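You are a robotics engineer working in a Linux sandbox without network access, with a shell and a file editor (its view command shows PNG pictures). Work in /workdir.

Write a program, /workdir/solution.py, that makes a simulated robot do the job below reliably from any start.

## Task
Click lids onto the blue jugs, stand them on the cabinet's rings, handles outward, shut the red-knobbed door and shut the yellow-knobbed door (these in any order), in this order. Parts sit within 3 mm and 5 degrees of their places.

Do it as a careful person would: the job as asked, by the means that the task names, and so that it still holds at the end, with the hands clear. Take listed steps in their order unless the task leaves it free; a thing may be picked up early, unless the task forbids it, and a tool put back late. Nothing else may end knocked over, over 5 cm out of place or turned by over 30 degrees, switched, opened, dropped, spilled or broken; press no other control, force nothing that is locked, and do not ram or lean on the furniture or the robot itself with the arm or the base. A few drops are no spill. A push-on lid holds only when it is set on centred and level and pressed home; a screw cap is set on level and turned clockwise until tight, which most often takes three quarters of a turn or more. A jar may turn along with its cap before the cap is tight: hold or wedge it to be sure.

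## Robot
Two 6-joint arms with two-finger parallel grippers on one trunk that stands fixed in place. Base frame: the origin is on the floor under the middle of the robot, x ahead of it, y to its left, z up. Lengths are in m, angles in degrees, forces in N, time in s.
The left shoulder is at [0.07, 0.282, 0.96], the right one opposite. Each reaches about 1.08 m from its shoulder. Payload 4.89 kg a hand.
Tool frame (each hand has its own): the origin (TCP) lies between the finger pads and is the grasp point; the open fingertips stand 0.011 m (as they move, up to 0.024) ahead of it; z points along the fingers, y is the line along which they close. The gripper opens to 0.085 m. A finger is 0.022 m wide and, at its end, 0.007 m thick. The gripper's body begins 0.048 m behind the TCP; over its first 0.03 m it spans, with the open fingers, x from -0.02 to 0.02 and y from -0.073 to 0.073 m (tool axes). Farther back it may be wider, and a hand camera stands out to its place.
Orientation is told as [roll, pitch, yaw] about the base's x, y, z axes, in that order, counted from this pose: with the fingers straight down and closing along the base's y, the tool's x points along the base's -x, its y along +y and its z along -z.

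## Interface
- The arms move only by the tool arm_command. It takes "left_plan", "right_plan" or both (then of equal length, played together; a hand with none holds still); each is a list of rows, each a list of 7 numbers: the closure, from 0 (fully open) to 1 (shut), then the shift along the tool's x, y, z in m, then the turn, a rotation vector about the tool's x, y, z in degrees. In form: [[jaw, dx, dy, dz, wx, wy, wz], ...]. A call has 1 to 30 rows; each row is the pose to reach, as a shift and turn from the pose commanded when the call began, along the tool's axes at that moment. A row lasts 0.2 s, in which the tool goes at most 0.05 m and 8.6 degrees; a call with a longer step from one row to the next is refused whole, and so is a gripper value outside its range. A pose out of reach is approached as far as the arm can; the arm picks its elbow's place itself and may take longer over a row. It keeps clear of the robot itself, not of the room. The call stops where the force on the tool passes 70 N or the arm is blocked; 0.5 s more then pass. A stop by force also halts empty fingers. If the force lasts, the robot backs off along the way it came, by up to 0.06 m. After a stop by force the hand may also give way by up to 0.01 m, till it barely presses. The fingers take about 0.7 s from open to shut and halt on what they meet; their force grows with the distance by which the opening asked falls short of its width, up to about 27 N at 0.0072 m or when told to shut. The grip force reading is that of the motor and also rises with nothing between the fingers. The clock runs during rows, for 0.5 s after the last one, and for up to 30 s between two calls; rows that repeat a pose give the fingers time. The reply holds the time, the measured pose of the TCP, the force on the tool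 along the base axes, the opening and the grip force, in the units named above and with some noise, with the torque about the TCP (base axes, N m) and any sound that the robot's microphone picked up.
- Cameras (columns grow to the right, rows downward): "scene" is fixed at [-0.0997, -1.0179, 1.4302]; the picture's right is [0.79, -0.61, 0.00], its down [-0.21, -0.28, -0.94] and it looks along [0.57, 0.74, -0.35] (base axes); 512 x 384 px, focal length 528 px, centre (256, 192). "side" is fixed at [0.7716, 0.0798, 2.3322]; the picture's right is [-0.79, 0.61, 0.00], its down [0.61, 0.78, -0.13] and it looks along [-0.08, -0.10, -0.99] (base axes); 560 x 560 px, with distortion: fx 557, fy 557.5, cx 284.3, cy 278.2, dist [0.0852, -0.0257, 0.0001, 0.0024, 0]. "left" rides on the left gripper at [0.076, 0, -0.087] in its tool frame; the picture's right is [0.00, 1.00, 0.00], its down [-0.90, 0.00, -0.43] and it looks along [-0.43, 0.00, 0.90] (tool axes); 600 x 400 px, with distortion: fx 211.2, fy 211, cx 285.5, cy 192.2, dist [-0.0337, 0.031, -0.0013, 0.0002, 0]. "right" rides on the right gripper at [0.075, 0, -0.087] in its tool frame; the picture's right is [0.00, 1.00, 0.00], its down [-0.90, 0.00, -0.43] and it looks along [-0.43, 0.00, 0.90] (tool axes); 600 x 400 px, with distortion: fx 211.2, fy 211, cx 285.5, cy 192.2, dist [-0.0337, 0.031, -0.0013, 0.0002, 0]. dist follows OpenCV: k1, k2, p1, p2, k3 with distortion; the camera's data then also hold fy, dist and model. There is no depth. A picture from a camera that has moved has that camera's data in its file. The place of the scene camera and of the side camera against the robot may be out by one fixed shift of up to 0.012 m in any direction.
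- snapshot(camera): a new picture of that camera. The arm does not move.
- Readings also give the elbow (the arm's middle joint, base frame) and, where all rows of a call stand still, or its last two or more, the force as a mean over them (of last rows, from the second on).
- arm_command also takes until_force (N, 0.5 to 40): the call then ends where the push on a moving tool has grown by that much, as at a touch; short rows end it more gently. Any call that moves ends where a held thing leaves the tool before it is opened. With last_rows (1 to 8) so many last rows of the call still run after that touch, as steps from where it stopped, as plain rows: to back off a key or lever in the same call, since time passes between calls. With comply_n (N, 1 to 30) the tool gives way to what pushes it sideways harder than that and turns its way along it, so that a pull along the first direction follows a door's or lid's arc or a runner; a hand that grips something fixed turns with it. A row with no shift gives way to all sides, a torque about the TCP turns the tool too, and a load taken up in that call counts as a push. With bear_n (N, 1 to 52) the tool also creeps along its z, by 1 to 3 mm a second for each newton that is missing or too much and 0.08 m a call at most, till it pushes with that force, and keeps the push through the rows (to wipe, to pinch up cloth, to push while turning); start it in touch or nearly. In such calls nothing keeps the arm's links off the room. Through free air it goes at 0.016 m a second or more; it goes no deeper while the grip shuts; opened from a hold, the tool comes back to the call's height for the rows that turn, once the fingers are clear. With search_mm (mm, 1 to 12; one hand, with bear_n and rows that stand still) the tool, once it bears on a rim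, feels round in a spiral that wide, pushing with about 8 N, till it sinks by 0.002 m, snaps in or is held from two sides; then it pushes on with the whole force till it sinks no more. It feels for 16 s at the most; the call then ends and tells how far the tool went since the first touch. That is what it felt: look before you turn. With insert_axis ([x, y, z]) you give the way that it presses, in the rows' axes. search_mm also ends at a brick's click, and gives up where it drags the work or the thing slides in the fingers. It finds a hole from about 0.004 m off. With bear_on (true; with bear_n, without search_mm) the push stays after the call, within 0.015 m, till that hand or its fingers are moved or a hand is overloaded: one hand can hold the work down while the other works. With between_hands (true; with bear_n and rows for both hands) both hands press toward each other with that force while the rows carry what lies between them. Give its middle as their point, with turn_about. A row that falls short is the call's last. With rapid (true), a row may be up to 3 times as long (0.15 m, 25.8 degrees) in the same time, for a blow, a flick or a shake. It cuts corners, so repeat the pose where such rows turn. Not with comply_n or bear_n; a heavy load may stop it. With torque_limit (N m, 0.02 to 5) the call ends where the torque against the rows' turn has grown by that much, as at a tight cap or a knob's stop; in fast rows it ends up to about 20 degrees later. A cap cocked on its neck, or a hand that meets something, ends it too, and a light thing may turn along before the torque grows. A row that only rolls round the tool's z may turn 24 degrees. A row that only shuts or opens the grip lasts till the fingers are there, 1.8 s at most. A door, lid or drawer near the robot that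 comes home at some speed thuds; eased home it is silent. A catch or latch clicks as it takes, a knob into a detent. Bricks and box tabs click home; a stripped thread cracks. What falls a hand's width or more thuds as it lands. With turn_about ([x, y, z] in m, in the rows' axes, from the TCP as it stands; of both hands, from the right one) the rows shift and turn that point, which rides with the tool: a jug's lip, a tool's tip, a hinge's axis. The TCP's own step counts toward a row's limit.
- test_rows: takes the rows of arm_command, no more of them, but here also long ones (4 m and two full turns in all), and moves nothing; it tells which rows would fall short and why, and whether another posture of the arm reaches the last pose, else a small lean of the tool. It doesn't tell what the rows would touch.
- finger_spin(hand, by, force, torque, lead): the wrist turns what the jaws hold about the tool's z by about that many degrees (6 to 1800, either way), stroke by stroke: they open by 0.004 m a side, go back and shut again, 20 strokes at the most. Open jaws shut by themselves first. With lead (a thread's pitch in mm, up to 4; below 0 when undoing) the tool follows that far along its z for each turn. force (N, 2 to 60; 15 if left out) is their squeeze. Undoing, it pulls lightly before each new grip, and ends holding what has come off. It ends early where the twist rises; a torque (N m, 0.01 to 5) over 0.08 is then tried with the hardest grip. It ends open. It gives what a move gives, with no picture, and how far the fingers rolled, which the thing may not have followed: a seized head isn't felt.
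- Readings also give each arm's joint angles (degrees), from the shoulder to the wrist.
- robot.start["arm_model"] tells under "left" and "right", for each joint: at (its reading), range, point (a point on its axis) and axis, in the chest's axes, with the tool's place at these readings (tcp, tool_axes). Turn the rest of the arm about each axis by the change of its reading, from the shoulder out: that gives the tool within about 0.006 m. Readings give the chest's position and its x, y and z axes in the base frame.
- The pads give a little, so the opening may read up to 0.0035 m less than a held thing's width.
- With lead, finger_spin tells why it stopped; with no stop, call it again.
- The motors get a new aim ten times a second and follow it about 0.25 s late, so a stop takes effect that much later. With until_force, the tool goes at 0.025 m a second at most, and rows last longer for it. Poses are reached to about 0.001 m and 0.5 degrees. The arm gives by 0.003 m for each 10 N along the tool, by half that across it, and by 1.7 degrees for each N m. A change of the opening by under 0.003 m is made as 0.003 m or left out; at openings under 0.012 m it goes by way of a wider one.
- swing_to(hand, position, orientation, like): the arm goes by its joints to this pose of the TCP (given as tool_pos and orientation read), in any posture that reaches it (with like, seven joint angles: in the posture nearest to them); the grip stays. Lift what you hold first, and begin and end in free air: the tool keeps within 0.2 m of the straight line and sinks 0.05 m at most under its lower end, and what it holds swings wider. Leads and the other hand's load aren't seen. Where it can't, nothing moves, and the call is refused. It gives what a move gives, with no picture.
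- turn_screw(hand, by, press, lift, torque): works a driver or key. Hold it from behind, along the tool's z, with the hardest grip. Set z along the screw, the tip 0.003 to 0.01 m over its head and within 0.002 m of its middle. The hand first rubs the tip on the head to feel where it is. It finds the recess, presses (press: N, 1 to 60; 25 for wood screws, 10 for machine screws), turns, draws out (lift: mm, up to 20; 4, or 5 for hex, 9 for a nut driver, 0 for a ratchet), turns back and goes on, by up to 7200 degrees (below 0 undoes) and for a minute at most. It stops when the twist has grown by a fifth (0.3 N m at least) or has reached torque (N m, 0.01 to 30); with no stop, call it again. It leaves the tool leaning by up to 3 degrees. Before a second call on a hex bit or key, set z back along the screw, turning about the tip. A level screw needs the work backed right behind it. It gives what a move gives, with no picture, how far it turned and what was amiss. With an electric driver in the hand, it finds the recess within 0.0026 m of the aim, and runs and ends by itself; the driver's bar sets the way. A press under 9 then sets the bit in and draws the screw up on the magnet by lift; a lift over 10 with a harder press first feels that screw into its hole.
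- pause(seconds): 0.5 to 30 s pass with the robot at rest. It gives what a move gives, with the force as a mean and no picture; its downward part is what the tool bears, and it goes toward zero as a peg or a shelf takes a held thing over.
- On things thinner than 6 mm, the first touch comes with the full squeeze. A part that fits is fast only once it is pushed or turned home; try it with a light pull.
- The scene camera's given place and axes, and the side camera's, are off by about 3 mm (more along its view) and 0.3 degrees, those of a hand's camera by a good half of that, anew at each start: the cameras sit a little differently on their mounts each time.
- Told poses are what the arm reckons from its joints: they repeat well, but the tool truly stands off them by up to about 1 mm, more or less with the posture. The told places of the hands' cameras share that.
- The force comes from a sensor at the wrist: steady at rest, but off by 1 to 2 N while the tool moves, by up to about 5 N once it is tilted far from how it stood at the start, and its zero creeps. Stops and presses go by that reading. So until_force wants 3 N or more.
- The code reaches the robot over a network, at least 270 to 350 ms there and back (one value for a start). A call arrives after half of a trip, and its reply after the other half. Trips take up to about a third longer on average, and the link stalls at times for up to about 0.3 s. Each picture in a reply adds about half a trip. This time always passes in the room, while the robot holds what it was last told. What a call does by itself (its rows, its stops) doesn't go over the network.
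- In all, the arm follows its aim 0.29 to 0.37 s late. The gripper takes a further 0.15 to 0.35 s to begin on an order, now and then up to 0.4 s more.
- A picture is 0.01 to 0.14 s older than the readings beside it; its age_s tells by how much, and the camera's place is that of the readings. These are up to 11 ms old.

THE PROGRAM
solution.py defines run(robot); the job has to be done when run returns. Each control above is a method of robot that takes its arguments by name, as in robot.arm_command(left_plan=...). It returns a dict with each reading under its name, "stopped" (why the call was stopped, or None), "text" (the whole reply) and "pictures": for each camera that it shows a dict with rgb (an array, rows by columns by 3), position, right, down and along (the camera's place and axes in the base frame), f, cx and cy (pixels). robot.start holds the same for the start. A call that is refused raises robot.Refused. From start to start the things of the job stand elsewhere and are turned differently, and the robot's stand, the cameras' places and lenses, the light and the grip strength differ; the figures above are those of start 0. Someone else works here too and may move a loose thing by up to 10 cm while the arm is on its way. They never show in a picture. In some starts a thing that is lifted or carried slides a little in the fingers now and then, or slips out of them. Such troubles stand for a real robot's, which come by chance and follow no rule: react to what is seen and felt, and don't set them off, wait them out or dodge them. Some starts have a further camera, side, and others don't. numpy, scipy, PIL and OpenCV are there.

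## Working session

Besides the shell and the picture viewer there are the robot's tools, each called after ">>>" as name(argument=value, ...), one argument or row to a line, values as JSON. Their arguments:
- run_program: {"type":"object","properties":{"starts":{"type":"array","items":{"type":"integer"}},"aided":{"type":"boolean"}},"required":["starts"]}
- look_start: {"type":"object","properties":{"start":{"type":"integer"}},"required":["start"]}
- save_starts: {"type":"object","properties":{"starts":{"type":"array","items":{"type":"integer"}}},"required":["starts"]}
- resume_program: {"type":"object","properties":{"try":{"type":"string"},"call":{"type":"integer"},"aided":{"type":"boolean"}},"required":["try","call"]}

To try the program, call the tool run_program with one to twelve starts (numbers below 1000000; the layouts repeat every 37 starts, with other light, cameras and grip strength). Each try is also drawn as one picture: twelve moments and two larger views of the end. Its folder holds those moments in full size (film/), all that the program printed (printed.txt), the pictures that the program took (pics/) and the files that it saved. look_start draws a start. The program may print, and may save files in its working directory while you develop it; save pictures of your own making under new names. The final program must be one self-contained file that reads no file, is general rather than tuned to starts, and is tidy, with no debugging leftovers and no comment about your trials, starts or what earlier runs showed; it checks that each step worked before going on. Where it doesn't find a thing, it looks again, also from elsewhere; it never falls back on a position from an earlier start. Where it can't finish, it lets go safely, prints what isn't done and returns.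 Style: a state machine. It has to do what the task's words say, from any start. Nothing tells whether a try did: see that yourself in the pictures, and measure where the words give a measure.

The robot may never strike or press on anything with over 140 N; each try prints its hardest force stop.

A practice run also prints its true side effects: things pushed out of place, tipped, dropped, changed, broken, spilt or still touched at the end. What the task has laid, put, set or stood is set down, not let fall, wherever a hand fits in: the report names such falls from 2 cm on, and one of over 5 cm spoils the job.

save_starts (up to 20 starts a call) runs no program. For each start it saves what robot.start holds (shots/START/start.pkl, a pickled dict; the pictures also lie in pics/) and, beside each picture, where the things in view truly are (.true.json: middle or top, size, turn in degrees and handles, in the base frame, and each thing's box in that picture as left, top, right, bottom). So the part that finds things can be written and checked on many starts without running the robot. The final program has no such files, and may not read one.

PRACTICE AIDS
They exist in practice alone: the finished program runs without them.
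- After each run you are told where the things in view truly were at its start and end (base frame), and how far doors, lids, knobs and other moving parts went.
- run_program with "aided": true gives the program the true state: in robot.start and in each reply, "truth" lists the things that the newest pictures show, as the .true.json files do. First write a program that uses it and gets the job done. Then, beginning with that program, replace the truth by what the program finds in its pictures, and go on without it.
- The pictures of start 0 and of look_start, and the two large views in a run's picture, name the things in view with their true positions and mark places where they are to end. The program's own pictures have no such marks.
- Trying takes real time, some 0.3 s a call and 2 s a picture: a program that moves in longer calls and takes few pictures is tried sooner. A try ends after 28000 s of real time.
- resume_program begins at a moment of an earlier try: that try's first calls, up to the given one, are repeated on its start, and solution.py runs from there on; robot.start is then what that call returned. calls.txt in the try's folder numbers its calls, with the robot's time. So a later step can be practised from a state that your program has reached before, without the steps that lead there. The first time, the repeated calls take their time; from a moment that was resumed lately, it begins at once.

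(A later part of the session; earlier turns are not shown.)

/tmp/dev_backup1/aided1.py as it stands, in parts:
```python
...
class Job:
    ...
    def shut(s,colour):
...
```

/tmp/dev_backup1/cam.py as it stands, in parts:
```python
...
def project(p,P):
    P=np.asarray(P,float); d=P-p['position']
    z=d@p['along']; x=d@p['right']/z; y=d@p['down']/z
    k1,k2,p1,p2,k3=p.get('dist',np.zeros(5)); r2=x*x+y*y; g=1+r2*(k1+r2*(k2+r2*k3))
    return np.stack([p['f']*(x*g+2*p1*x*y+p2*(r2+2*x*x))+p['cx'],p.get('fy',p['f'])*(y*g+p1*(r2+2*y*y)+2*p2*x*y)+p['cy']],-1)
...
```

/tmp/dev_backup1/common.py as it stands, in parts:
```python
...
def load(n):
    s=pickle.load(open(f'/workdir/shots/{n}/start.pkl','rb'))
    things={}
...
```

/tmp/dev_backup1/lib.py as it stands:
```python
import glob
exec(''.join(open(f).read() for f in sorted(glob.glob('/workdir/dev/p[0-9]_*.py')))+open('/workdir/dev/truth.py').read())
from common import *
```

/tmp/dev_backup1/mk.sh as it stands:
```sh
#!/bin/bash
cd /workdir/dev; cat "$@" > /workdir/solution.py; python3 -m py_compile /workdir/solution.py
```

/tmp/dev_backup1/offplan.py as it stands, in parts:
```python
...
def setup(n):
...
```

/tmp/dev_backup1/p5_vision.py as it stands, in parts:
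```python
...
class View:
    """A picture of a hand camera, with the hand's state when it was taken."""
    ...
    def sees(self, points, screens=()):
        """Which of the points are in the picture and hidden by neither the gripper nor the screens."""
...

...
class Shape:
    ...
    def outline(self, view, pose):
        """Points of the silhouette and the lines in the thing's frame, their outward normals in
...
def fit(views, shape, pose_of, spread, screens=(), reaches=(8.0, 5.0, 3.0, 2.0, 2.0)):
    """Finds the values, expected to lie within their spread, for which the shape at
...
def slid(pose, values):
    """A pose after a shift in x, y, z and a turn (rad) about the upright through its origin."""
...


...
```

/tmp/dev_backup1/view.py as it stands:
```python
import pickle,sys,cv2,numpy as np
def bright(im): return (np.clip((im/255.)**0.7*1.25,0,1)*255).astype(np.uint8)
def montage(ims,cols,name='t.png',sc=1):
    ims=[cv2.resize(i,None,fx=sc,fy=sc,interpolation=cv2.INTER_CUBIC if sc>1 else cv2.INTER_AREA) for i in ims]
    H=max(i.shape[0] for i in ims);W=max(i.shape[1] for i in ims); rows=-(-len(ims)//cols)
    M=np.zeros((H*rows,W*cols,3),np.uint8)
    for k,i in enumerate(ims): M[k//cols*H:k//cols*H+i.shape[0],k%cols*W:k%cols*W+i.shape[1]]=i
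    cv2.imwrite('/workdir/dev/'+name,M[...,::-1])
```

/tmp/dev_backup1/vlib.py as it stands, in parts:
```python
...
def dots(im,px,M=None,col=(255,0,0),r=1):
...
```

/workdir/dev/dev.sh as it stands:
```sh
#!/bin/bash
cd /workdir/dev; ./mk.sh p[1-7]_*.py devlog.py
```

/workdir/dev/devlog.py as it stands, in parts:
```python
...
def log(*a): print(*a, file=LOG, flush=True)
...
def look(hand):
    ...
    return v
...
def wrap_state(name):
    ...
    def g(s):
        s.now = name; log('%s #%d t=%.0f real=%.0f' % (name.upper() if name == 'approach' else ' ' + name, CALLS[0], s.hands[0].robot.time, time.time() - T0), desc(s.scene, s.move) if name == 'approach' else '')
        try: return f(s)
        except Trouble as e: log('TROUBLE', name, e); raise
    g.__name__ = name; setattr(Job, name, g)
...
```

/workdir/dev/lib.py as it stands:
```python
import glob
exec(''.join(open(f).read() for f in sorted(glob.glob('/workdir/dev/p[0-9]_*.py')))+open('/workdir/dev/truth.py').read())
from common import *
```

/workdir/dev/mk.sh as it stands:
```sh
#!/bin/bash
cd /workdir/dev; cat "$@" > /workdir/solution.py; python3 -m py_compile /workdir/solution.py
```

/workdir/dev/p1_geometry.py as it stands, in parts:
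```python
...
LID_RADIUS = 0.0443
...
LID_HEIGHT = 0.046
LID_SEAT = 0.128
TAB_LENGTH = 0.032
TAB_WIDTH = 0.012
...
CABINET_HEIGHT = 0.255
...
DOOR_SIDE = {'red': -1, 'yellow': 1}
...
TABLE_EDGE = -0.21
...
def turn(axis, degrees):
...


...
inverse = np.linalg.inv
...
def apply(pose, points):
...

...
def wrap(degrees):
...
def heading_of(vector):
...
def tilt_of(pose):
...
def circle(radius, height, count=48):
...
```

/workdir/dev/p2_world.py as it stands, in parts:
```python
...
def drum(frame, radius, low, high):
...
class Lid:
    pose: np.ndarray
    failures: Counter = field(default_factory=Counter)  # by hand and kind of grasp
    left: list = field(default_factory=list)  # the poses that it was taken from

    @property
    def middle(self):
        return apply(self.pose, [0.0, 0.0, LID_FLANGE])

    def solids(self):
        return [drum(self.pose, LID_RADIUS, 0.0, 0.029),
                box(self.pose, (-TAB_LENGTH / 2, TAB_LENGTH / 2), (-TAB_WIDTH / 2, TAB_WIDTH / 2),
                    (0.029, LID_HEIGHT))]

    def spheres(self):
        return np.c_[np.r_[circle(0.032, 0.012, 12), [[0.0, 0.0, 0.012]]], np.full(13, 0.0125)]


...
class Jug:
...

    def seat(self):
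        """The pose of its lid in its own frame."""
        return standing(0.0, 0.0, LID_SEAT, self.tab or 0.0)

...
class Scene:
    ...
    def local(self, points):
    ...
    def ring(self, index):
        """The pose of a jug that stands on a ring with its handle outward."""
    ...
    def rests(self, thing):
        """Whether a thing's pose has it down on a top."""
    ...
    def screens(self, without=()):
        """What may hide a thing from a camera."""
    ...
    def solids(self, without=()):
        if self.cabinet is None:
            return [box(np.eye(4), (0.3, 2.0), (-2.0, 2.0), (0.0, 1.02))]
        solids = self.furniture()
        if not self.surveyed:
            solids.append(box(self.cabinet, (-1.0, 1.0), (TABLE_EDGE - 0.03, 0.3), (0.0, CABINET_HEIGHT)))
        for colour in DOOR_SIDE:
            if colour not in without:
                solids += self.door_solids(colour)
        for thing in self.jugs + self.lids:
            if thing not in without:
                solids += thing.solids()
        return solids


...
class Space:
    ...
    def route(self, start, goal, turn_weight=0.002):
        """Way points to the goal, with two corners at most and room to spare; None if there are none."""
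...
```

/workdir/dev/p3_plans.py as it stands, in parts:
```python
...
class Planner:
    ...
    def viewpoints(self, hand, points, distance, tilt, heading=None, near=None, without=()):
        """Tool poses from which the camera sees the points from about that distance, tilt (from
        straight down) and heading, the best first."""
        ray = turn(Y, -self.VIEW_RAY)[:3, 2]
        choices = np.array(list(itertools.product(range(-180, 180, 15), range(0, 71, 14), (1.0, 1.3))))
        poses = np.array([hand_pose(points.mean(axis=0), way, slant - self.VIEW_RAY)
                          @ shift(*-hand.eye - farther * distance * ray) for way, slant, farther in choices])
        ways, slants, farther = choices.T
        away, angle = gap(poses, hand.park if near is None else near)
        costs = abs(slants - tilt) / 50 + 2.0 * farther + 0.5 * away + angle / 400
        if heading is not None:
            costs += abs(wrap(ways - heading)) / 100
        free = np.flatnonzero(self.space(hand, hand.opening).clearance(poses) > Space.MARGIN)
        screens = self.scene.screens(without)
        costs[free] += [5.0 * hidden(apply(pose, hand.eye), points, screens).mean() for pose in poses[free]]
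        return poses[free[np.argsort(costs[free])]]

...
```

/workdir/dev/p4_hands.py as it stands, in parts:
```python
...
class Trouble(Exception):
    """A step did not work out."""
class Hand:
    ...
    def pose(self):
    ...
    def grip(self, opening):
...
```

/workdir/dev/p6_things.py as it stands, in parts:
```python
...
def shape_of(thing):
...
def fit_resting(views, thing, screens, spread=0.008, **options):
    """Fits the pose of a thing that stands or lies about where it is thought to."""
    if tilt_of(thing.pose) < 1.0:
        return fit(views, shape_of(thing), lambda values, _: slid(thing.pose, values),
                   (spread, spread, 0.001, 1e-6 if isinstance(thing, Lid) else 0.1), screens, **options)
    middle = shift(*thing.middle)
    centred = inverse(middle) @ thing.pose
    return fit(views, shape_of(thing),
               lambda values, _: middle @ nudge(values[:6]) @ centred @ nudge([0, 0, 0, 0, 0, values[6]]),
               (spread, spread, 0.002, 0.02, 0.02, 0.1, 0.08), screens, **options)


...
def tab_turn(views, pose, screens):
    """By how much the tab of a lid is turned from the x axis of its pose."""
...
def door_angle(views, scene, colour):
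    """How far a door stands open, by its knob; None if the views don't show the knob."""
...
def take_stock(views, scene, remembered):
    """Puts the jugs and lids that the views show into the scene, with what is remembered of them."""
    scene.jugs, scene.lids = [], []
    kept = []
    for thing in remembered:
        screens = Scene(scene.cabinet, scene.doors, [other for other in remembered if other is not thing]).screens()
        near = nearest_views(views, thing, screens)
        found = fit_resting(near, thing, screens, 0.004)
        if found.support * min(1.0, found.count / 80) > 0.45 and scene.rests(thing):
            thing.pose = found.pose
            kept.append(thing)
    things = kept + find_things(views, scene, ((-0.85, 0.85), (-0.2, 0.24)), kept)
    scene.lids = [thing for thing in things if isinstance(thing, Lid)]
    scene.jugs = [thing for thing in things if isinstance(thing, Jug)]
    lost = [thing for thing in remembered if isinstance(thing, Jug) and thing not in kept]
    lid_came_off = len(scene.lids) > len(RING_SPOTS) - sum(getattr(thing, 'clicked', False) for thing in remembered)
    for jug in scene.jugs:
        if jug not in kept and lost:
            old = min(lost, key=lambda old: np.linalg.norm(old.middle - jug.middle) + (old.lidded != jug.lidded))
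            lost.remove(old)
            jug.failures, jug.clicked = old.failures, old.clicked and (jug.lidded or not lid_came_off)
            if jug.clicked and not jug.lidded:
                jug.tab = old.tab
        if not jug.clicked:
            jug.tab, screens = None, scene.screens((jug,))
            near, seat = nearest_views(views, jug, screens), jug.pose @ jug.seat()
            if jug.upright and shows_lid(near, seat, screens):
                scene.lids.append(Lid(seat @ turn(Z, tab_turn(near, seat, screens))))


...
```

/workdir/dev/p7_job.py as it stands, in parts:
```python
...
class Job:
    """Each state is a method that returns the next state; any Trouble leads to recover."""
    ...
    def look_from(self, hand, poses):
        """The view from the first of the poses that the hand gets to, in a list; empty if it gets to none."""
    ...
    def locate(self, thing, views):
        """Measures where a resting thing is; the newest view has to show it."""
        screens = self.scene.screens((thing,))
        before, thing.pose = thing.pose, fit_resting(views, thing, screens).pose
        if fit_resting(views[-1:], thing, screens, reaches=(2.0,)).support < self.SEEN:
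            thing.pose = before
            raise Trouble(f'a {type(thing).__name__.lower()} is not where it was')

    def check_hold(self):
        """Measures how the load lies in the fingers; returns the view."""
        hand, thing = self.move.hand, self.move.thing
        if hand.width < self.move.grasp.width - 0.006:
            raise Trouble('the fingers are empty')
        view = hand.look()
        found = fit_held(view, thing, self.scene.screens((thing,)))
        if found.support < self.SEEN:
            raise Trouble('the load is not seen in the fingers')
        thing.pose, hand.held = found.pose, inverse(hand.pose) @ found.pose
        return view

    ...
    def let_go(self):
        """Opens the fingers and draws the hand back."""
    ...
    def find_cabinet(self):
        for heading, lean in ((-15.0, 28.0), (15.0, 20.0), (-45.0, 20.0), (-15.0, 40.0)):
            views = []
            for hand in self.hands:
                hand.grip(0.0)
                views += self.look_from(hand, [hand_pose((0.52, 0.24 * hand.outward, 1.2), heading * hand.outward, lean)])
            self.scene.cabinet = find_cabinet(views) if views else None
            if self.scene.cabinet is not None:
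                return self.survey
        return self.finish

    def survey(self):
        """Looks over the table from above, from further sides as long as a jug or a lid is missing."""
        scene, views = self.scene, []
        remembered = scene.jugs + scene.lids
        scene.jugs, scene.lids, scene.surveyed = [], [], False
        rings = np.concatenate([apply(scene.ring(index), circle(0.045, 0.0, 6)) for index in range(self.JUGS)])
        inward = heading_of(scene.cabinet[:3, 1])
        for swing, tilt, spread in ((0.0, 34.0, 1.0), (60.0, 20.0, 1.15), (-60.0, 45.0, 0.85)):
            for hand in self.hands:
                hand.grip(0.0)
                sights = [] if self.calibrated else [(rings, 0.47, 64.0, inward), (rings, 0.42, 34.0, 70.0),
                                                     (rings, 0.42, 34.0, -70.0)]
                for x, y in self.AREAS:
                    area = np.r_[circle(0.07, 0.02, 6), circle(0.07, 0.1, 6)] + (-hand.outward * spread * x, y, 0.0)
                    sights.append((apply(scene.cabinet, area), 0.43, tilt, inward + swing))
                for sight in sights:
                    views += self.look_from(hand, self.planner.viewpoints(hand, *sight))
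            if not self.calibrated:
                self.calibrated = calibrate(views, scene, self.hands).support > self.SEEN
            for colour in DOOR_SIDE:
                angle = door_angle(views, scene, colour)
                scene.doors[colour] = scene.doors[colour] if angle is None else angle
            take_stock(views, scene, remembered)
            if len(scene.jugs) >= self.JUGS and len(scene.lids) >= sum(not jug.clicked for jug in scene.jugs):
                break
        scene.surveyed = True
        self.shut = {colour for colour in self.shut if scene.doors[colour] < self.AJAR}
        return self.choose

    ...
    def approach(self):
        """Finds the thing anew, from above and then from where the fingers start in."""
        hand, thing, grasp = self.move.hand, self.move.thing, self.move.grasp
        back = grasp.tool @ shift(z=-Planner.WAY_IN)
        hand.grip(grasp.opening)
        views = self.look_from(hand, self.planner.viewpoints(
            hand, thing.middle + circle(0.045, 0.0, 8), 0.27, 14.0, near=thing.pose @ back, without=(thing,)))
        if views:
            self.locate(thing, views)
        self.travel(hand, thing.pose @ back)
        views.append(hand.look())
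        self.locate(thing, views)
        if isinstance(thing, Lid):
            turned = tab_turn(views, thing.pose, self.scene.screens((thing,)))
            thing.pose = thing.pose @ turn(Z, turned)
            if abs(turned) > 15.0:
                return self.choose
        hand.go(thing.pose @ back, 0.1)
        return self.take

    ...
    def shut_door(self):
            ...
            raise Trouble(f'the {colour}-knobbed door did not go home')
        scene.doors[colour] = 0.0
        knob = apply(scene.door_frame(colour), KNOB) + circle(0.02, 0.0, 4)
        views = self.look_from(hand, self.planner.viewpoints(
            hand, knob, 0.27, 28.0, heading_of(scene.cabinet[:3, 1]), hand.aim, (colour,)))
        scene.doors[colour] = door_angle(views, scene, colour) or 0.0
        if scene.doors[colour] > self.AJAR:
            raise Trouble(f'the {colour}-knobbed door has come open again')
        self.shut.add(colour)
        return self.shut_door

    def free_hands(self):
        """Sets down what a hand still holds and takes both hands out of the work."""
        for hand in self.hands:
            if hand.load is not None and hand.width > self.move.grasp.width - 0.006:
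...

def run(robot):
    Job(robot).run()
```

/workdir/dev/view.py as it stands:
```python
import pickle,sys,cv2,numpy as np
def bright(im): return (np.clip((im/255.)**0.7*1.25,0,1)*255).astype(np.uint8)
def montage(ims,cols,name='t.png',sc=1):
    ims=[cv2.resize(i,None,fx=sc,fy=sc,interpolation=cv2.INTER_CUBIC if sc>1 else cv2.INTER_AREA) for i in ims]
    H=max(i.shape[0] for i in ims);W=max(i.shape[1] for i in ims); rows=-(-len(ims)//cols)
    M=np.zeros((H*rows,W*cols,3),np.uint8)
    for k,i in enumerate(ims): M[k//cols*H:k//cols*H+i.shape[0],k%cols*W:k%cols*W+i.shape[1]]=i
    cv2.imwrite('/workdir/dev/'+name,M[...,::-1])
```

```bash
cd /workdir/dev; cat o1.txt o2.txt | cut -c1-14 | tr '\n' ' '; grep -h FAIL o1.txt o2.txt; cat > rlib.py <<'E'
from vlib import *
import glob
class RH:
    def __init__(s,side): s.side=side
def load_run(run):
    D=pickle.load(open(f'/workdir/runs/{run}/dump.pkl','rb')); return {d['n']:d for d in D}
def rgb_of(run,d):
    return cv2.imread(f"/workdir/runs/{run}/pics/{d['n']:03d}_{d['side']}.png")[...,::-1].copy()
def view_of(run,d,mount=None):
    h=RH(d['side']); h.pose=d['tool']; h.width=d['width']; h.mount=d['mount'] if mount is None else mount
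    p=dict(d['pic']); p['rgb']=rgb_of(run,d); v=View(p,h); v.rgb=p['rgb']; v.truth=d['truth']; v.d=d; v.n=d['n']; return v
def scene_of(d):
    S=Scene(d['cabinet'],dict(d['doors'])); thing=None
    for t in d['things']:
        o=Lid(t['pose']) if t['kind']=='Lid' else Jug(t['pose'],t['tab'],t['clicked'])
        (S.lids if t['kind']=='Lid' else S.jugs).append(o)
        if t['id']==d['thing']: thing=o
    return S,thing
E
cat > pics.py <<'E'
from rlib import *
run=sys.argv[1]; D=load_run(run); ims=[]
for n in map(int,sys.argv[2].split(',')):
    d=D[n]; im=bright(rgb_of(run,d)).copy(); cv2.putText(im,f"{n} {d['state']}",(5,18),0,0.6,(255,255,0),1)
    if len(sys.argv)>3:
        v=view_of(run,d); S,th=scene_of(d)
        for t in S.jugs+S.lids:
            if (inverse(v.camera)@t.pose)[2,3]>0.03:
                p,_,_=shape_of(t).outline(v,t.pose); w=apply(t.pose,p); dots(im,v.project(w)[v.sees(w,S.screens((t,)))][::2])
    ims.append(im)
montage(ims,3 if len(ims)>4 else 2)
E
ls ../runs/009_start13/pics | sed -n 9,16p; python3 pics.py 009_start13 78,80,84,57
```

```text
1 OK 10 34s r- 3 OK 10 17s r- 5 OK 10 21s r- 7 OK 9 49s r-L 9 OK 9 95s r-L 11 OK 10 22s r 13 OK 10 111s  15 OK 9 25s r- 17 OK 11 84s r 19 OK 8 18s r- 21 OK 8 69s r- 23 OK 9 19s r- 25 OK 9 29s r- 27 OK 9 48s r- 29 OK 9 35s r- 31 OK 10 23s r 33 OK 8 18s r- 35 OK 10 42s r 2 OK 7 48s r-L 4 OK 9 25s r-L 6 OK 9 27s r-L 8 OK 9 19s r-L 10 OK 9 55s r- 12 OK 8 55s r- 14 OK 9 58s r- 16 OK 11 53s r 18 OK 9 17s r- 20 OK 9 23s r- 22 OK 9 65s r- 24 OK 10 179s  26 OK 9 82s r- 28 OK 10 77s r 30 OK 7 15s r- 32 OK 9 50s r- 34 OK 10 83s r 36 OK 8 25s r- 005_left.json
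005_left.png
010_right.json
010_right.png
015_right.json
015_right.png
017_right.json
017_right.png[ WARN:0@0.217] global loadsave.cpp:275 findDecoder imread_('/workdir/runs/009_start13/pics/078_right.png'): can't open/read file: check file path/integrity
Traceback (most recent call last):
  File "/workdir/dev/pics.py", line 4, in <module>
    d=D[n]; im=bright(rgb_of(run,d)).copy(); cv2.putText(im,f"{n} {d['state']}",(5,18),0,0.6,(255,255,0),1)
                      ~~~~~~^^^^^^^
  File "/workdir/dev/rlib.py", line 8, in rgb_of
    return cv2.imread(f"/workdir/runs/{run}/pics/{d['n']:03d}_{d['side']}.png")[...,::-1].copy()
           ~~~~~~~~~~~~~~~~~~~~~~~~~~~~~~~~~~~~~~~~~~~~~~~~~~~~~~~~~~~~~~~~~~~~^^^^^^^^^^
TypeError: 'NoneType' object is not subscriptable
```

View /workdir/dev/t.png

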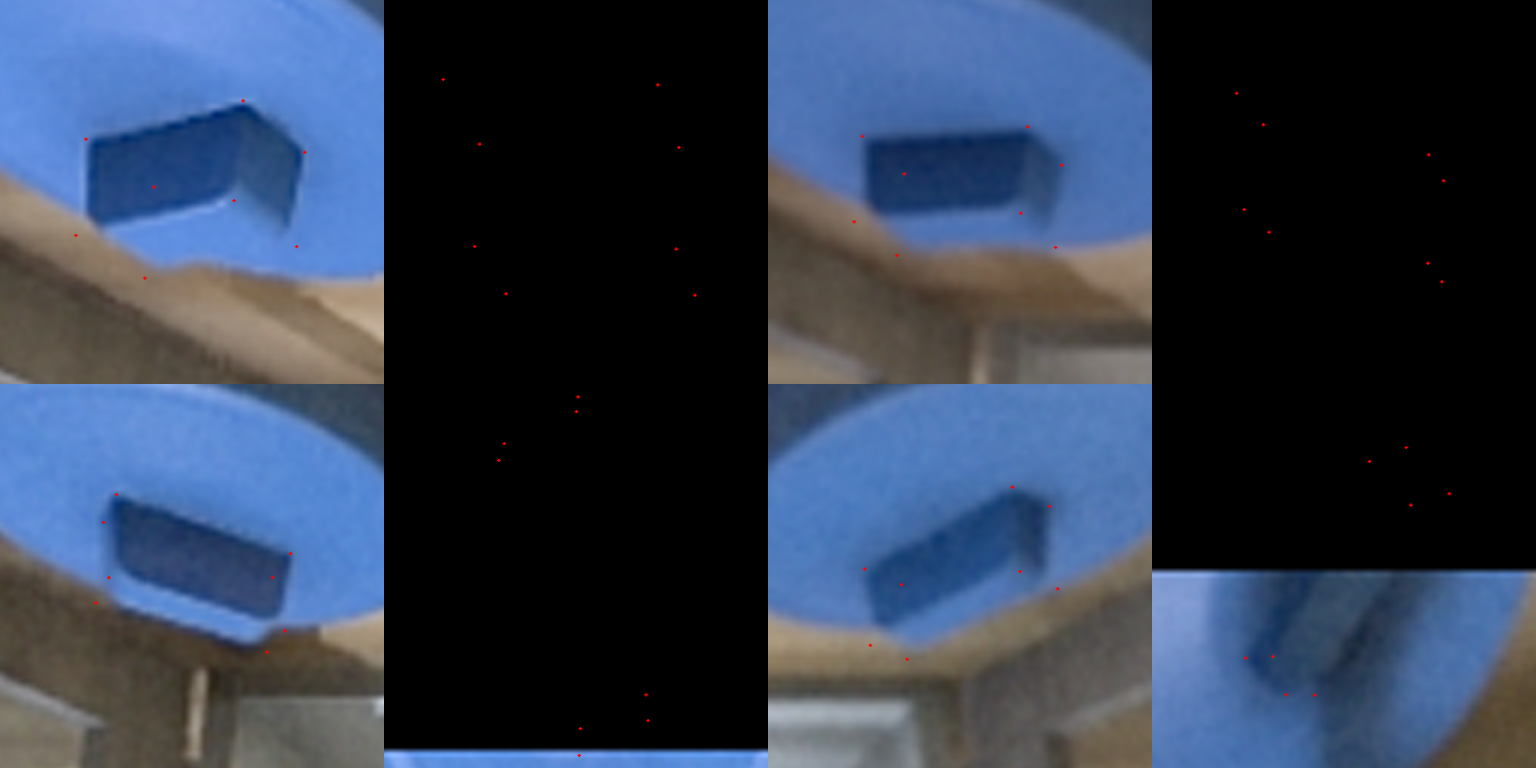

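```bash
cd /workdir/runs; ls 009_start13/pics | grep png | tr '\n' ' '; ls -la 009_start13 | head -20
```

```text
000_left.png 000_right.png 000_scene.png 000_side.png 005_left.png 010_right.png 015_right.png 017_right.png 020_right.png 022_right.png 025_right.png 027_right.png 030_right.png 035_right.png 037_right.png 040_right.png 042_right.png 047_right.png 049_right.png 051_right.png 054_right.png 059_right.png 061_right.png 065_right.png 068_right.png 073_right.png 074_right.png 076_right.png 079_right.png 093_right.png 097_right.png 099_right.png 102_right.png 104_right.png 107_right.png 109_right.png 112_right.png 114_right.png 117_right.png 119_right.png 122_right.png 124_right.png 127_right.png 129_right.png 132_right.png 134_right.png 137_right.png 139_right.png 142_right.png 144_right.png 147_right.png 149_right.png 152_right.png 154_right.png 157_right.png 159_right.png 161_right.png 164_right.png 166_right.png 168_right.png 171_right.png 173_right.png 175_right.png 177_right.png 180_right.png 182_right.png 184_right.png 186_right.png 189_right.png 191_right.png 193_right.png 195_right.png 198_right.png 200_right.png 202_right.png 204_right.png 207_right.png 209_right.png 211_right.png 213_right.png 216_right.png 218_right.png 220_right.png 222_right.png 225_right.png 227_right.png 229_right.png 231_right.png 234_right.png 236_right.png 238_right.png 240_right.png 243_right.png 245_right.png 247_right.png 249_right.png 251_right.png 253_right.png 256_right.png 258_right.png 264_right.png 266_right.png 269_right.png 272_right.png 276_right.png 278_right.png 280_right.png 282_right.png 287_right.png 289_right.png 291_right.png 293_right.png 296_right.png 298_right.png 300_right.png 302_right.png 306_right.png 308_right.png 311_right.png 314_right.png total 1664
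drwxr-xr-x  4 agent agent    4096 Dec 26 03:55 .
drwxr-xr-x 21 agent agent    4096 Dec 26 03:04 ..
-rw-r--r--  1 agent agent    6139 Jan  1  1970 calls.txt
-rw-r--r--  1 agent agent  429822 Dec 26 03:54 dump.pkl
drwxr-xr-x  2 agent agent    4096 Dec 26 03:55 film
-rw-r--r--  1 agent agent 1109959 Jan  1  1970 film.png
-rw-r--r--  1 agent agent   18773 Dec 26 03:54 log.txt
drwxr-xr-x  2 agent agent   12288 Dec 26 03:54 pics
-rw-r--r--  1 agent agent     245 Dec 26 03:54 printed.txt
-rw-r--r--  1 agent agent  100379 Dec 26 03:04 solution.py
```

```bash
cd /workdir/dev; python3 - <<'E'
s=open('rlib.py').read()
s=s.replace("""'rb')); return {d['n']:d for d in D}""","""'rb'))
    F=sorted([f for f in glob.glob(f'/workdir/runs/{run}/pics/*.png') if '/000_' not in f],key=lambda f:int(f.split('/')[-1].split('_')[0]))
    if len(F)!=len(D): print('pics',len(F),'records',len(D))
    for d,f in zip(D,F): d['file']=f; assert d['side'] in f
    return {d['n']:d for d in D}""").replace("""f"/workdir/runs/{run}/pics/{d['n']:03d}_{d['side']}.png\"""","d['file']")
open('rlib.py','w').write(s)
E
python3 pics.py 009_start13 78,80,84,57; python3 -c "
from rlib import *
load_run('009_start2')"
```

```text
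(no output)
```

View /workdir/dev/t.png

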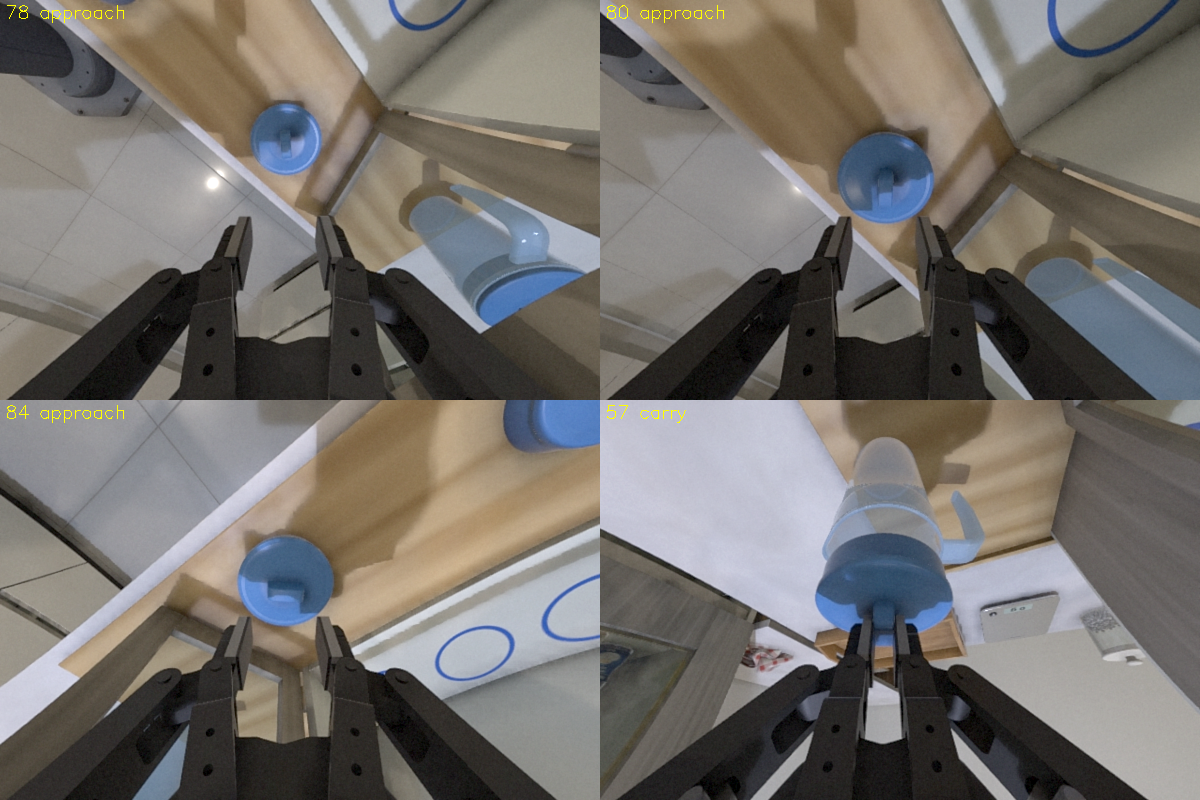

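```bash
cd /workdir/dev; python3 - <<'E'
s=open('p7_job.py').read()
s=s.replace('''        views.append(hand.look())
        self.locate(thing, views)
        if isinstance(thing, Lid):
            turned = tab_turn(views, thing.pose, self.scene.screens((thing,)))
            thing.pose = thing.pose @ turn(Z, turned)
            if abs(turned) > 15.0:
                return self.choose
''','''        self.locate(thing, views + [hand.look()])
''')
s=s.replace('''        hand.grip(0.0)
        if abs(hand.width - grasp.width) > 0.006:
''','''        hand.grip(0.0)
        if grasp.kind == 'tab' and hand.width > (TAB_WIDTH + TAB_LENGTH) / 2:
            self.let_go()
            thing.turn_tab(90.0)
            return self.choose
        if abs(hand.width - grasp.width) > 0.006:
''')
s=s.replace('''            if self.scene.cabinet is not None:
                return self.survey
''','''            if self.scene.cabinet is not None:
                self.read_doors(views)
                return self.survey
''')
s=s.replace('''            for colour in DOOR_SIDE:
                angle = door_angle(views, scene, colour)
                scene.doors[colour] = scene.doors[colour] if angle is None else angle
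''','''            self.read_doors(views)
''')
s=s.replace('''        self.shut = {colour for colour in self.shut if scene.doors[colour] < self.AJAR}
''','')
s=s.replace('''    def check_hold(''','''    def read_doors(self, views):
        for colour in DOOR_SIDE:
            angle = door_angle(views, self.scene, colour)
            if angle is not None and (angle > self.AJAR or colour not in self.shut):
                self.scene.doors[colour] = angle
                self.shut.discard(colour)

    def check_hold(''')
s=s.replace('''        views = self.look_from(hand, self.planner.viewpoints(
            hand, knob, 0.27, 28.0, heading_of(scene.cabinet[:3, 1]), hand.aim, (colour,)))
        scene.doors[colour] = door_angle(views, scene, colour) or 0.0
        if scene.doors[colour] > self.AJAR:
            raise Trouble(f'the {colour}-knobbed door has come open again')
        self.shut.add(colour)
''','''        self.shut.add(colour)
        self.read_doors(self.look_from(hand, self.planner.viewpoints(
            hand, knob, 0.27, 28.0, heading_of(scene.cabinet[:3, 1]), hand.aim, (colour,))))
        if colour not in self.shut:
            raise Trouble(f'the {colour}-knobbed door has come open again')
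''')
s=s.replace('''            thing.pose = before
            raise''','''            thing.pose, thing.missed = before, True
            raise''')
open('p7_job.py','w').write(s)
s=open('p2_world.py').read()
s=s.replace("(-1.0, 1.0), (TABLE_EDGE - 0.03, 0.3), (0.0, CABINET_HEIGHT)))","(-1.0, 1.0), (TABLE_EDGE, 0.3), (0.0, LID_SEAT + LID_HEIGHT)))")
s=s.replace("""  # the poses that it was taken from
""","""  # the poses that it was taken from
    missed: bool = False  # a close look did not find it at its pose
""").replace("""    left: list = field(default_factory=list)

""","""    left: list = field(default_factory=list)
    missed: bool = False

""")
s=s.replace('''    def solids(self):
        return [drum(self.pose, LID_RADIUS''','''    def turn_tab(self, degrees):
        self.pose = self.pose @ turn(Z, degrees)

    def solids(self):
        return [drum(self.pose, LID_RADIUS''')
s=s.replace('''    def seat(self):''','''    def turn_tab(self, degrees):
        self.tab += degrees

    def seat(self):''')
open('p2_world.py','w').write(s)
s=open('p6_things.py').read()
s=s.replace('''        return fit(views, shape_of(thing), lambda values, _: slid(thing.pose, values),
                   (spread, spread, 0.001, 1e-6 if isinstance(thing, Lid) else 0.1), screens, **options)
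''','''        found = fit(views, shape_of(thing), lambda values, _: slid(thing.pose, values),
                    (spread, spread, 0.0005, 1e-6 if isinstance(thing, Lid) else 0.1), screens, **options)
        found.pose[2, 3] = thing.pose[2, 3]
        return found
''')
s=s.replace("> 0.45 and scene.rests(thing):","> 0.45 and scene.rests(thing) and not thing.missed:")
open('p6_things.py','w').write(s)
s=open('devlog.py').read()
s=s.replace("        try: return f(s)\n","        if time.time() - T0 > CAP and name != 'finish': log('TIME CAP'); return s.finish\n        try: return f(s)\n")
s=s.replace("def run(robot):","CAP = 1500; Job.MOST_TROUBLES = 5\ndef run(robot):")
open('devlog.py','w').write(s)
E
./dev.sh; cat > q.py <<'E'
from offplan import *
for n in (13,2,16,32):
    S,P=setup(n); S.jugs=[];S.lids=[];S.surveyed=False
    rings = np.concatenate([apply(S.ring(index), circle(0.045, 0.0, 6)) for index in range(3)]); inward = heading_of(S.cabinet[:3, 1])
    for hand in P.hands:
        hand.eye=np.array([0.076,0,-0.087]); hand.opening=hand.width=0.0; hand.load=None; hand.aim=hand.park; hand.outward=np.sign(hand.kinematics.base[1])
        sights=[(rings, 0.47, 64.0, inward), (rings, 0.42, 34.0, 70.0),(rings, 0.42, 34.0, -70.0)]
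        for x,y in Job.AREAS:
            area = np.r_[circle(0.07, 0.02, 6), circle(0.07, 0.1, 6)] + (-hand.outward * x, y, 0.0)
            sights.append((apply(S.cabinet, area), 0.43, 34, inward))
        for s in sights:
            t=time.time(); V=P.viewpoints(hand,*s)
            print(n,hand.side,len(V),end=' ')
            if len(V): v=V[0]; print(S.local(apply(v,hand.eye)).round(2),round(180-tilt_of(v)),round(heading_of(v[:3,1])-90),len(P.route(hand,v) or []),'%.1fs'%(time.time()-t))
E
python3 q.py
```

```text
13 left 63 [ 0.   -0.29  0.27] 44 45 1 0.0s
13 left 60 [ 0.   -0.1   0.38] 16 45 1 0.0s
13 left 60 [-0.17 -0.    0.38] 16 -15 1 0.0s
13 left 129 [-0.08 -0.31  0.44] 16 45 1 0.0s
13 left 178 [-0.3  -0.15  0.44] 16 45 1 0.0s
13 left 177 [-0.45 -0.25  0.44] 16 45 1 0.1s
13 left 132 [-0.6  -0.17  0.44] 16 45 1 0.0s
13 right 51 [ 0.   -0.29  0.27] 44 45 1 0.0s
13 right 44 [ 0.05 -0.1   0.38] 16 60 1 0.0s
13 right 44 [-0.17 -0.    0.38] 16 -15 1 0.0s
13 right 123 [ 0.08 -0.31  0.44] 16 45 1 0.0s
13 right 37 [ 0.3  -0.24  0.38] 30 45 1 0.0s
13 right 35 [ 0.45 -0.34  0.38] 30 45 1 0.0s
13 right 16 [ 0.42 -0.28  0.3 ] 44 15 1 0.0s
2 left 105 [-0.   -0.29  0.27] 44 45 1 0.0s
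2 left 118 [ 0.05 -0.1   0.38] 16 60 1 0.0s
2 left 118 [-0.09  0.15  0.42] 2 -75 1 0.0s
2 left 161 [-0.08 -0.31  0.44] 16 45 1 0.0s
2 left 182 [-0.3  -0.15  0.44] 16 45 1 0.0s
2 left 156 [-0.45 -0.25  0.44] 16 45 1 0.0s
2 left 83 [-0.55 -0.16  0.44] 16 60 2 0.1s
2 right 49 [-0.   -0.29  0.27] 44 45 1 0.0s
2 right 48 [ 0.05 -0.1   0.38] 16 60 1 0.0s
2 right 48 [-0.17 -0.    0.38] 16 -15 1 0.0s
2 right 138 [ 0.08 -0.31  0.44] 16 45 1 0.0s
2 right 46 [ 0.3  -0.15  0.44] 16 45 1 0.0s
2 right 45 [ 0.45 -0.34  0.38] 30 45 1 0.0s
2 right 21 [ 0.46 -0.22  0.38] 30 15 1 0.0s
16 left 51 [-0.   -0.29  0.27] 44 0 1 0.0s
16 left 48 [ 0.14 -0.15  0.32] 30 30 1 0.0s
16 left 48 [-0.17 -0.    0.38] 16 -60 1 0.0s
16 left 140 [-0.08 -0.31  0.44] 16 0 1 0.0s
16 left 115 [-0.3  -0.15  0.44] 16 0 1 0.0s
16 left 169 [-0.45 -0.25  0.44] 16 0 1 0.0s
16 left 136 [-0.6  -0.17  0.44] 16 0 1 0.0s
16 right 60 [-0.   -0.29  0.27] 44 0 1 0.0s
16 right 59 [ 0.17 -0.    0.38] 16 60 1 0.0s
16 right 59 [-0.14 -0.15  0.32] 30 -30 1 0.0s
16 right 162 [ 0.08 -0.31  0.44] 16 0 1 0.0s
16 right 98 [ 0.3  -0.15  0.44] 16 0 1 0.0s
16 right 77 [ 0.45 -0.34  0.38] 30 0 1 0.0s
16 right 31 [ 0.4  -0.17  0.38] 30 -45 2 0.1s
32 left 51 [-0.   -0.29  0.27] 44 0 1 0.0s
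32 left 48 [ 0.14 -0.15  0.32] 30 30 1 0.0s
32 left 48 [-0.17 -0.    0.38] 16 -60 1 0.0s
32 left 140 [-0.08 -0.31  0.44] 16 0 1 0.0s
32 left 116 [-0.3  -0.15  0.44] 16 0 1 0.0s
32 left 169 [-0.45 -0.25  0.44] 16 0 1 0.0s
32 left 136 [-0.6  -0.17  0.44] 16 0 1 0.0s
32 right 60 [-0.   -0.29  0.27] 44 0 1 0.0s
32 right 59 [ 0.17 -0.    0.38] 16 60 1 0.0s
32 right 59 [-0.14 -0.15  0.32] 30 -30 1 0.0s
32 right 162 [ 0.08 -0.31  0.44] 16 0 1 0.0s
32 right 99 [ 0.3  -0.15  0.44] 16 0 1 0.0s
32 right 78 [ 0.45 -0.34  0.38] 30 0 1 0.0s
32 right 31 [ 0.4  -0.17  0.38] 30 -45 2 0.1s
```

```bash
cd /workdir/dev; python3 - <<'E'
s=open('p3_plans.py').read()
s=s.replace('''        costs = abs(slants - tilt) / 50 + 2.0 * farther + 0.5 * away + angle / 400
        if heading is not None:
            costs += abs(wrap(ways - heading)) / 100
''','''        costs = abs(slants - tilt) / 50 + 2.0 * farther + 0.5 * away
        costs += angle / 400 if heading is None else abs(wrap(ways - heading)) / 80
''')
open('p3_plans.py','w').write(s)
E
./dev.sh; python3 q.py | head -7
```

```text
13 left 63 [ 0.   -0.29  0.27] 44 45 1 0.0s
13 left 60 [ 0.   -0.1   0.38] 16 45 1 0.0s
13 left 60 [-0.19  0.15  0.38] 16 -60 1 0.0s
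13 left 129 [-0.08 -0.31  0.44] 16 45 1 0.0s
13 left 178 [-0.3  -0.15  0.44] 16 45 1 0.0s
13 left 177 [-0.45 -0.25  0.44] 16 45 1 0.0s
13 left 132 [-0.6  -0.17  0.44] 16 45 1 0.0s
```

>>> run_program(
  starts=[2,13],
  aided=true,
)

```text
start 2: the program ran to its end; ended at 1546 s after 797 calls; force stops 0; side effects: none; picture: runs/010_start2/film.png
truly, at the start (base frame, m): small blue jug middle [0.592, 0.366, 0.796], turned 121.0 degrees; small blue jug middle [0.413, 0.25, 0.796], turned 150.0 degrees; small blue jug middle [0.977, -0.262, 0.796], turned -25.0 degrees; blue lid middle [0.542, 0.062, 0.745], turned 128.0 degrees; blue lid middle [0.663, 0.005, 0.745], turned -35.0 degrees; blue lid middle [0.751, -0.083, 0.745], turned 5.0 degrees; red-knobbed door middle [0.526, 0.186, 0.851], turned to 112.0 degrees (shut 0.0, open 120.0); yellow-knobbed door middle [0.843, -0.131, 0.851], turned to 112.0 degrees (shut 0.0, open 120.0); jug cabinet middle [0.8, 0.142, 0.849], turned -45.0 degrees; plastic cup middle [0.799, 0.488, 0.76], turned -55.0 degrees
truly, at the end (base frame, m): small blue jug middle [0.671, 0.015, 0.796], turned -46.0 degrees; small blue jug middle [0.413, 0.25, 0.796], turned 151.0 degrees; small blue jug middle [0.976, -0.262, 0.796], turned -25.0 degrees; blue lid middle [0.404, 0.234, 0.873], turned 170.0 degrees; blue lid middle [0.684, 0.027, 0.873], turned 161.0 degrees; blue lid middle [0.984, -0.246, 0.873], turned 89.0 degrees; red-knobbed door middle [0.526, 0.186, 0.851], turned to 112.0 degrees (shut 0.0, open 120.0); yellow-knobbed door middle [0.843, -0.131, 0.851], turned to 112.0 degrees (shut 0.0, open 120.0)
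truly, parts that move: red-knobbed door turns from 0 (shut) to 120 (open) degrees: 112 at the start, 112 to 112 on the way, 112 at the end; yellow-knobbed door turns from 0 (shut) to 120 (open) degrees: 112 at the start, 112 to 112 on the way, 112 at the end; left glass door turns from 0 (shut) to 95 (open) degrees: 0 at the start, 0 to 0 on the way, 0 at the end; teal gift box left front ear turns from 90 (shut) to 0 (open) degrees: 0 at the start, 0 to 0 on the way, 0 at the end; teal gift box left outer wall turns from 90 (shut) to 0 (open) degrees: 0 at the start, 0 to 0 on the way, 0 at the end; teal gift box left wall top turns from 90 (shut) to 0 (open) degrees: 0 at the start, 0 to 0 on the way, 0 at the end; teal gift box left inner wall turns from 90 (shut) to 0 (open) degrees: 0 at the start, 0 to 0 on the way, 0 at the end; teal gift box front wall turns from 90 (shut) to 0 (open) degrees: 0 at the start, 0 to 0 on the way, 0 at the end
Not done: 3 of 3 jugs not on a ring.
Not done: the red-knobbed door is not shut.
Not done: the yellow-knobbed door is not shut.

start 13: the program ran to its end; ended at 1373 s after 670 calls; force stops 0; side effects: none; picture: runs/010_start13/film.png
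truly, at the start (base frame, m): small blue jug middle [0.62, 0.31, 0.796], turned 96.0 degrees; small blue jug middle [0.345, 0.31, 0.744], turned -112.0 degrees; small blue jug middle [1.055, -0.258, 0.796], turned -163.0 degrees; blue lid middle [0.645, 0.023, 0.745], turned -75.0 degrees; blue lid middle [0.733, -0.066, 0.745], turned -35.0 degrees; blue lid middle [0.822, -0.154, 0.745], turned 5.0 degrees; red-knobbed door middle [0.597, 0.115, 0.851], turned to 112.0 degrees (shut 0.0, open 120.0); yellow-knobbed door middle [0.914, -0.202, 0.851], turned to 112.0 degrees (shut 0.0, open 120.0); jug cabinet middle [0.871, 0.072, 0.849], turned -45.0 degrees
truly, at the end (base frame, m): small blue jug middle [0.875, 0.077, 0.806], turned -47.0 degrees; small blue jug middle [0.361, 0.28, 0.784], turned -102.0 degrees; small blue jug middle [0.665, 0.025, 0.796], turned -45.0 degrees; blue lid middle [0.888, 0.089, 0.883], turned 144.0 degrees; blue lid middle [0.677, 0.038, 0.873], turned 48.0 degrees; blue lid middle [0.378, 0.276, 0.861], turned 9.0 degrees; red-knobbed door middle [0.597, 0.115, 0.851], turned to 111.9 degrees (shut 0.0, open 120.0); yellow-knobbed door middle [0.914, -0.201, 0.851], turned to 112.0 degrees (shut 0.0, open 120.0)
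truly, parts that move: red-knobbed door turns from 0 (shut) to 120 (open) degrees: 112 at the start, 111.9 to 112 on the way, 111.9 at the end; yellow-knobbed door turns from 0 (shut) to 120 (open) degrees: 112 at the start, 112 to 112 on the way, 112 at the end; teal gift box left front ear turns from 90 (shut) to 0 (open) degrees: 0 at the start, 0 to 0 on the way, 0 at the end; teal gift box left outer wall turns from 90 (shut) to 0 (open) degrees: 0 at the start, 0 to 0 on the way, 0 at the end; teal gift box left wall top turns from 90 (shut) to 0 (open) degrees: 0 at the start, 0 to 0 on the way, 0 at the end; teal gift box left inner wall turns from 90 (shut) to 0 (open) degrees: 0 at the start, 0 to 0 on the way, 0 at the end; teal gift box front wall turns from 90 (shut) to 0 (open) degrees: 0 at the start, 0 to 0 on the way, 0 at the end; teal gift box back wall turns from 90 (shut) to 0 (open) degrees: 0 at the start, 0 to 0 on the way, 0 at the end
take: the fingers met something on their way in
Not done: 3 of 3 jugs not on a ring.
Not done: the red-knobbed door is not shut.
Not done: the yellow-knobbed door is not shut.
```

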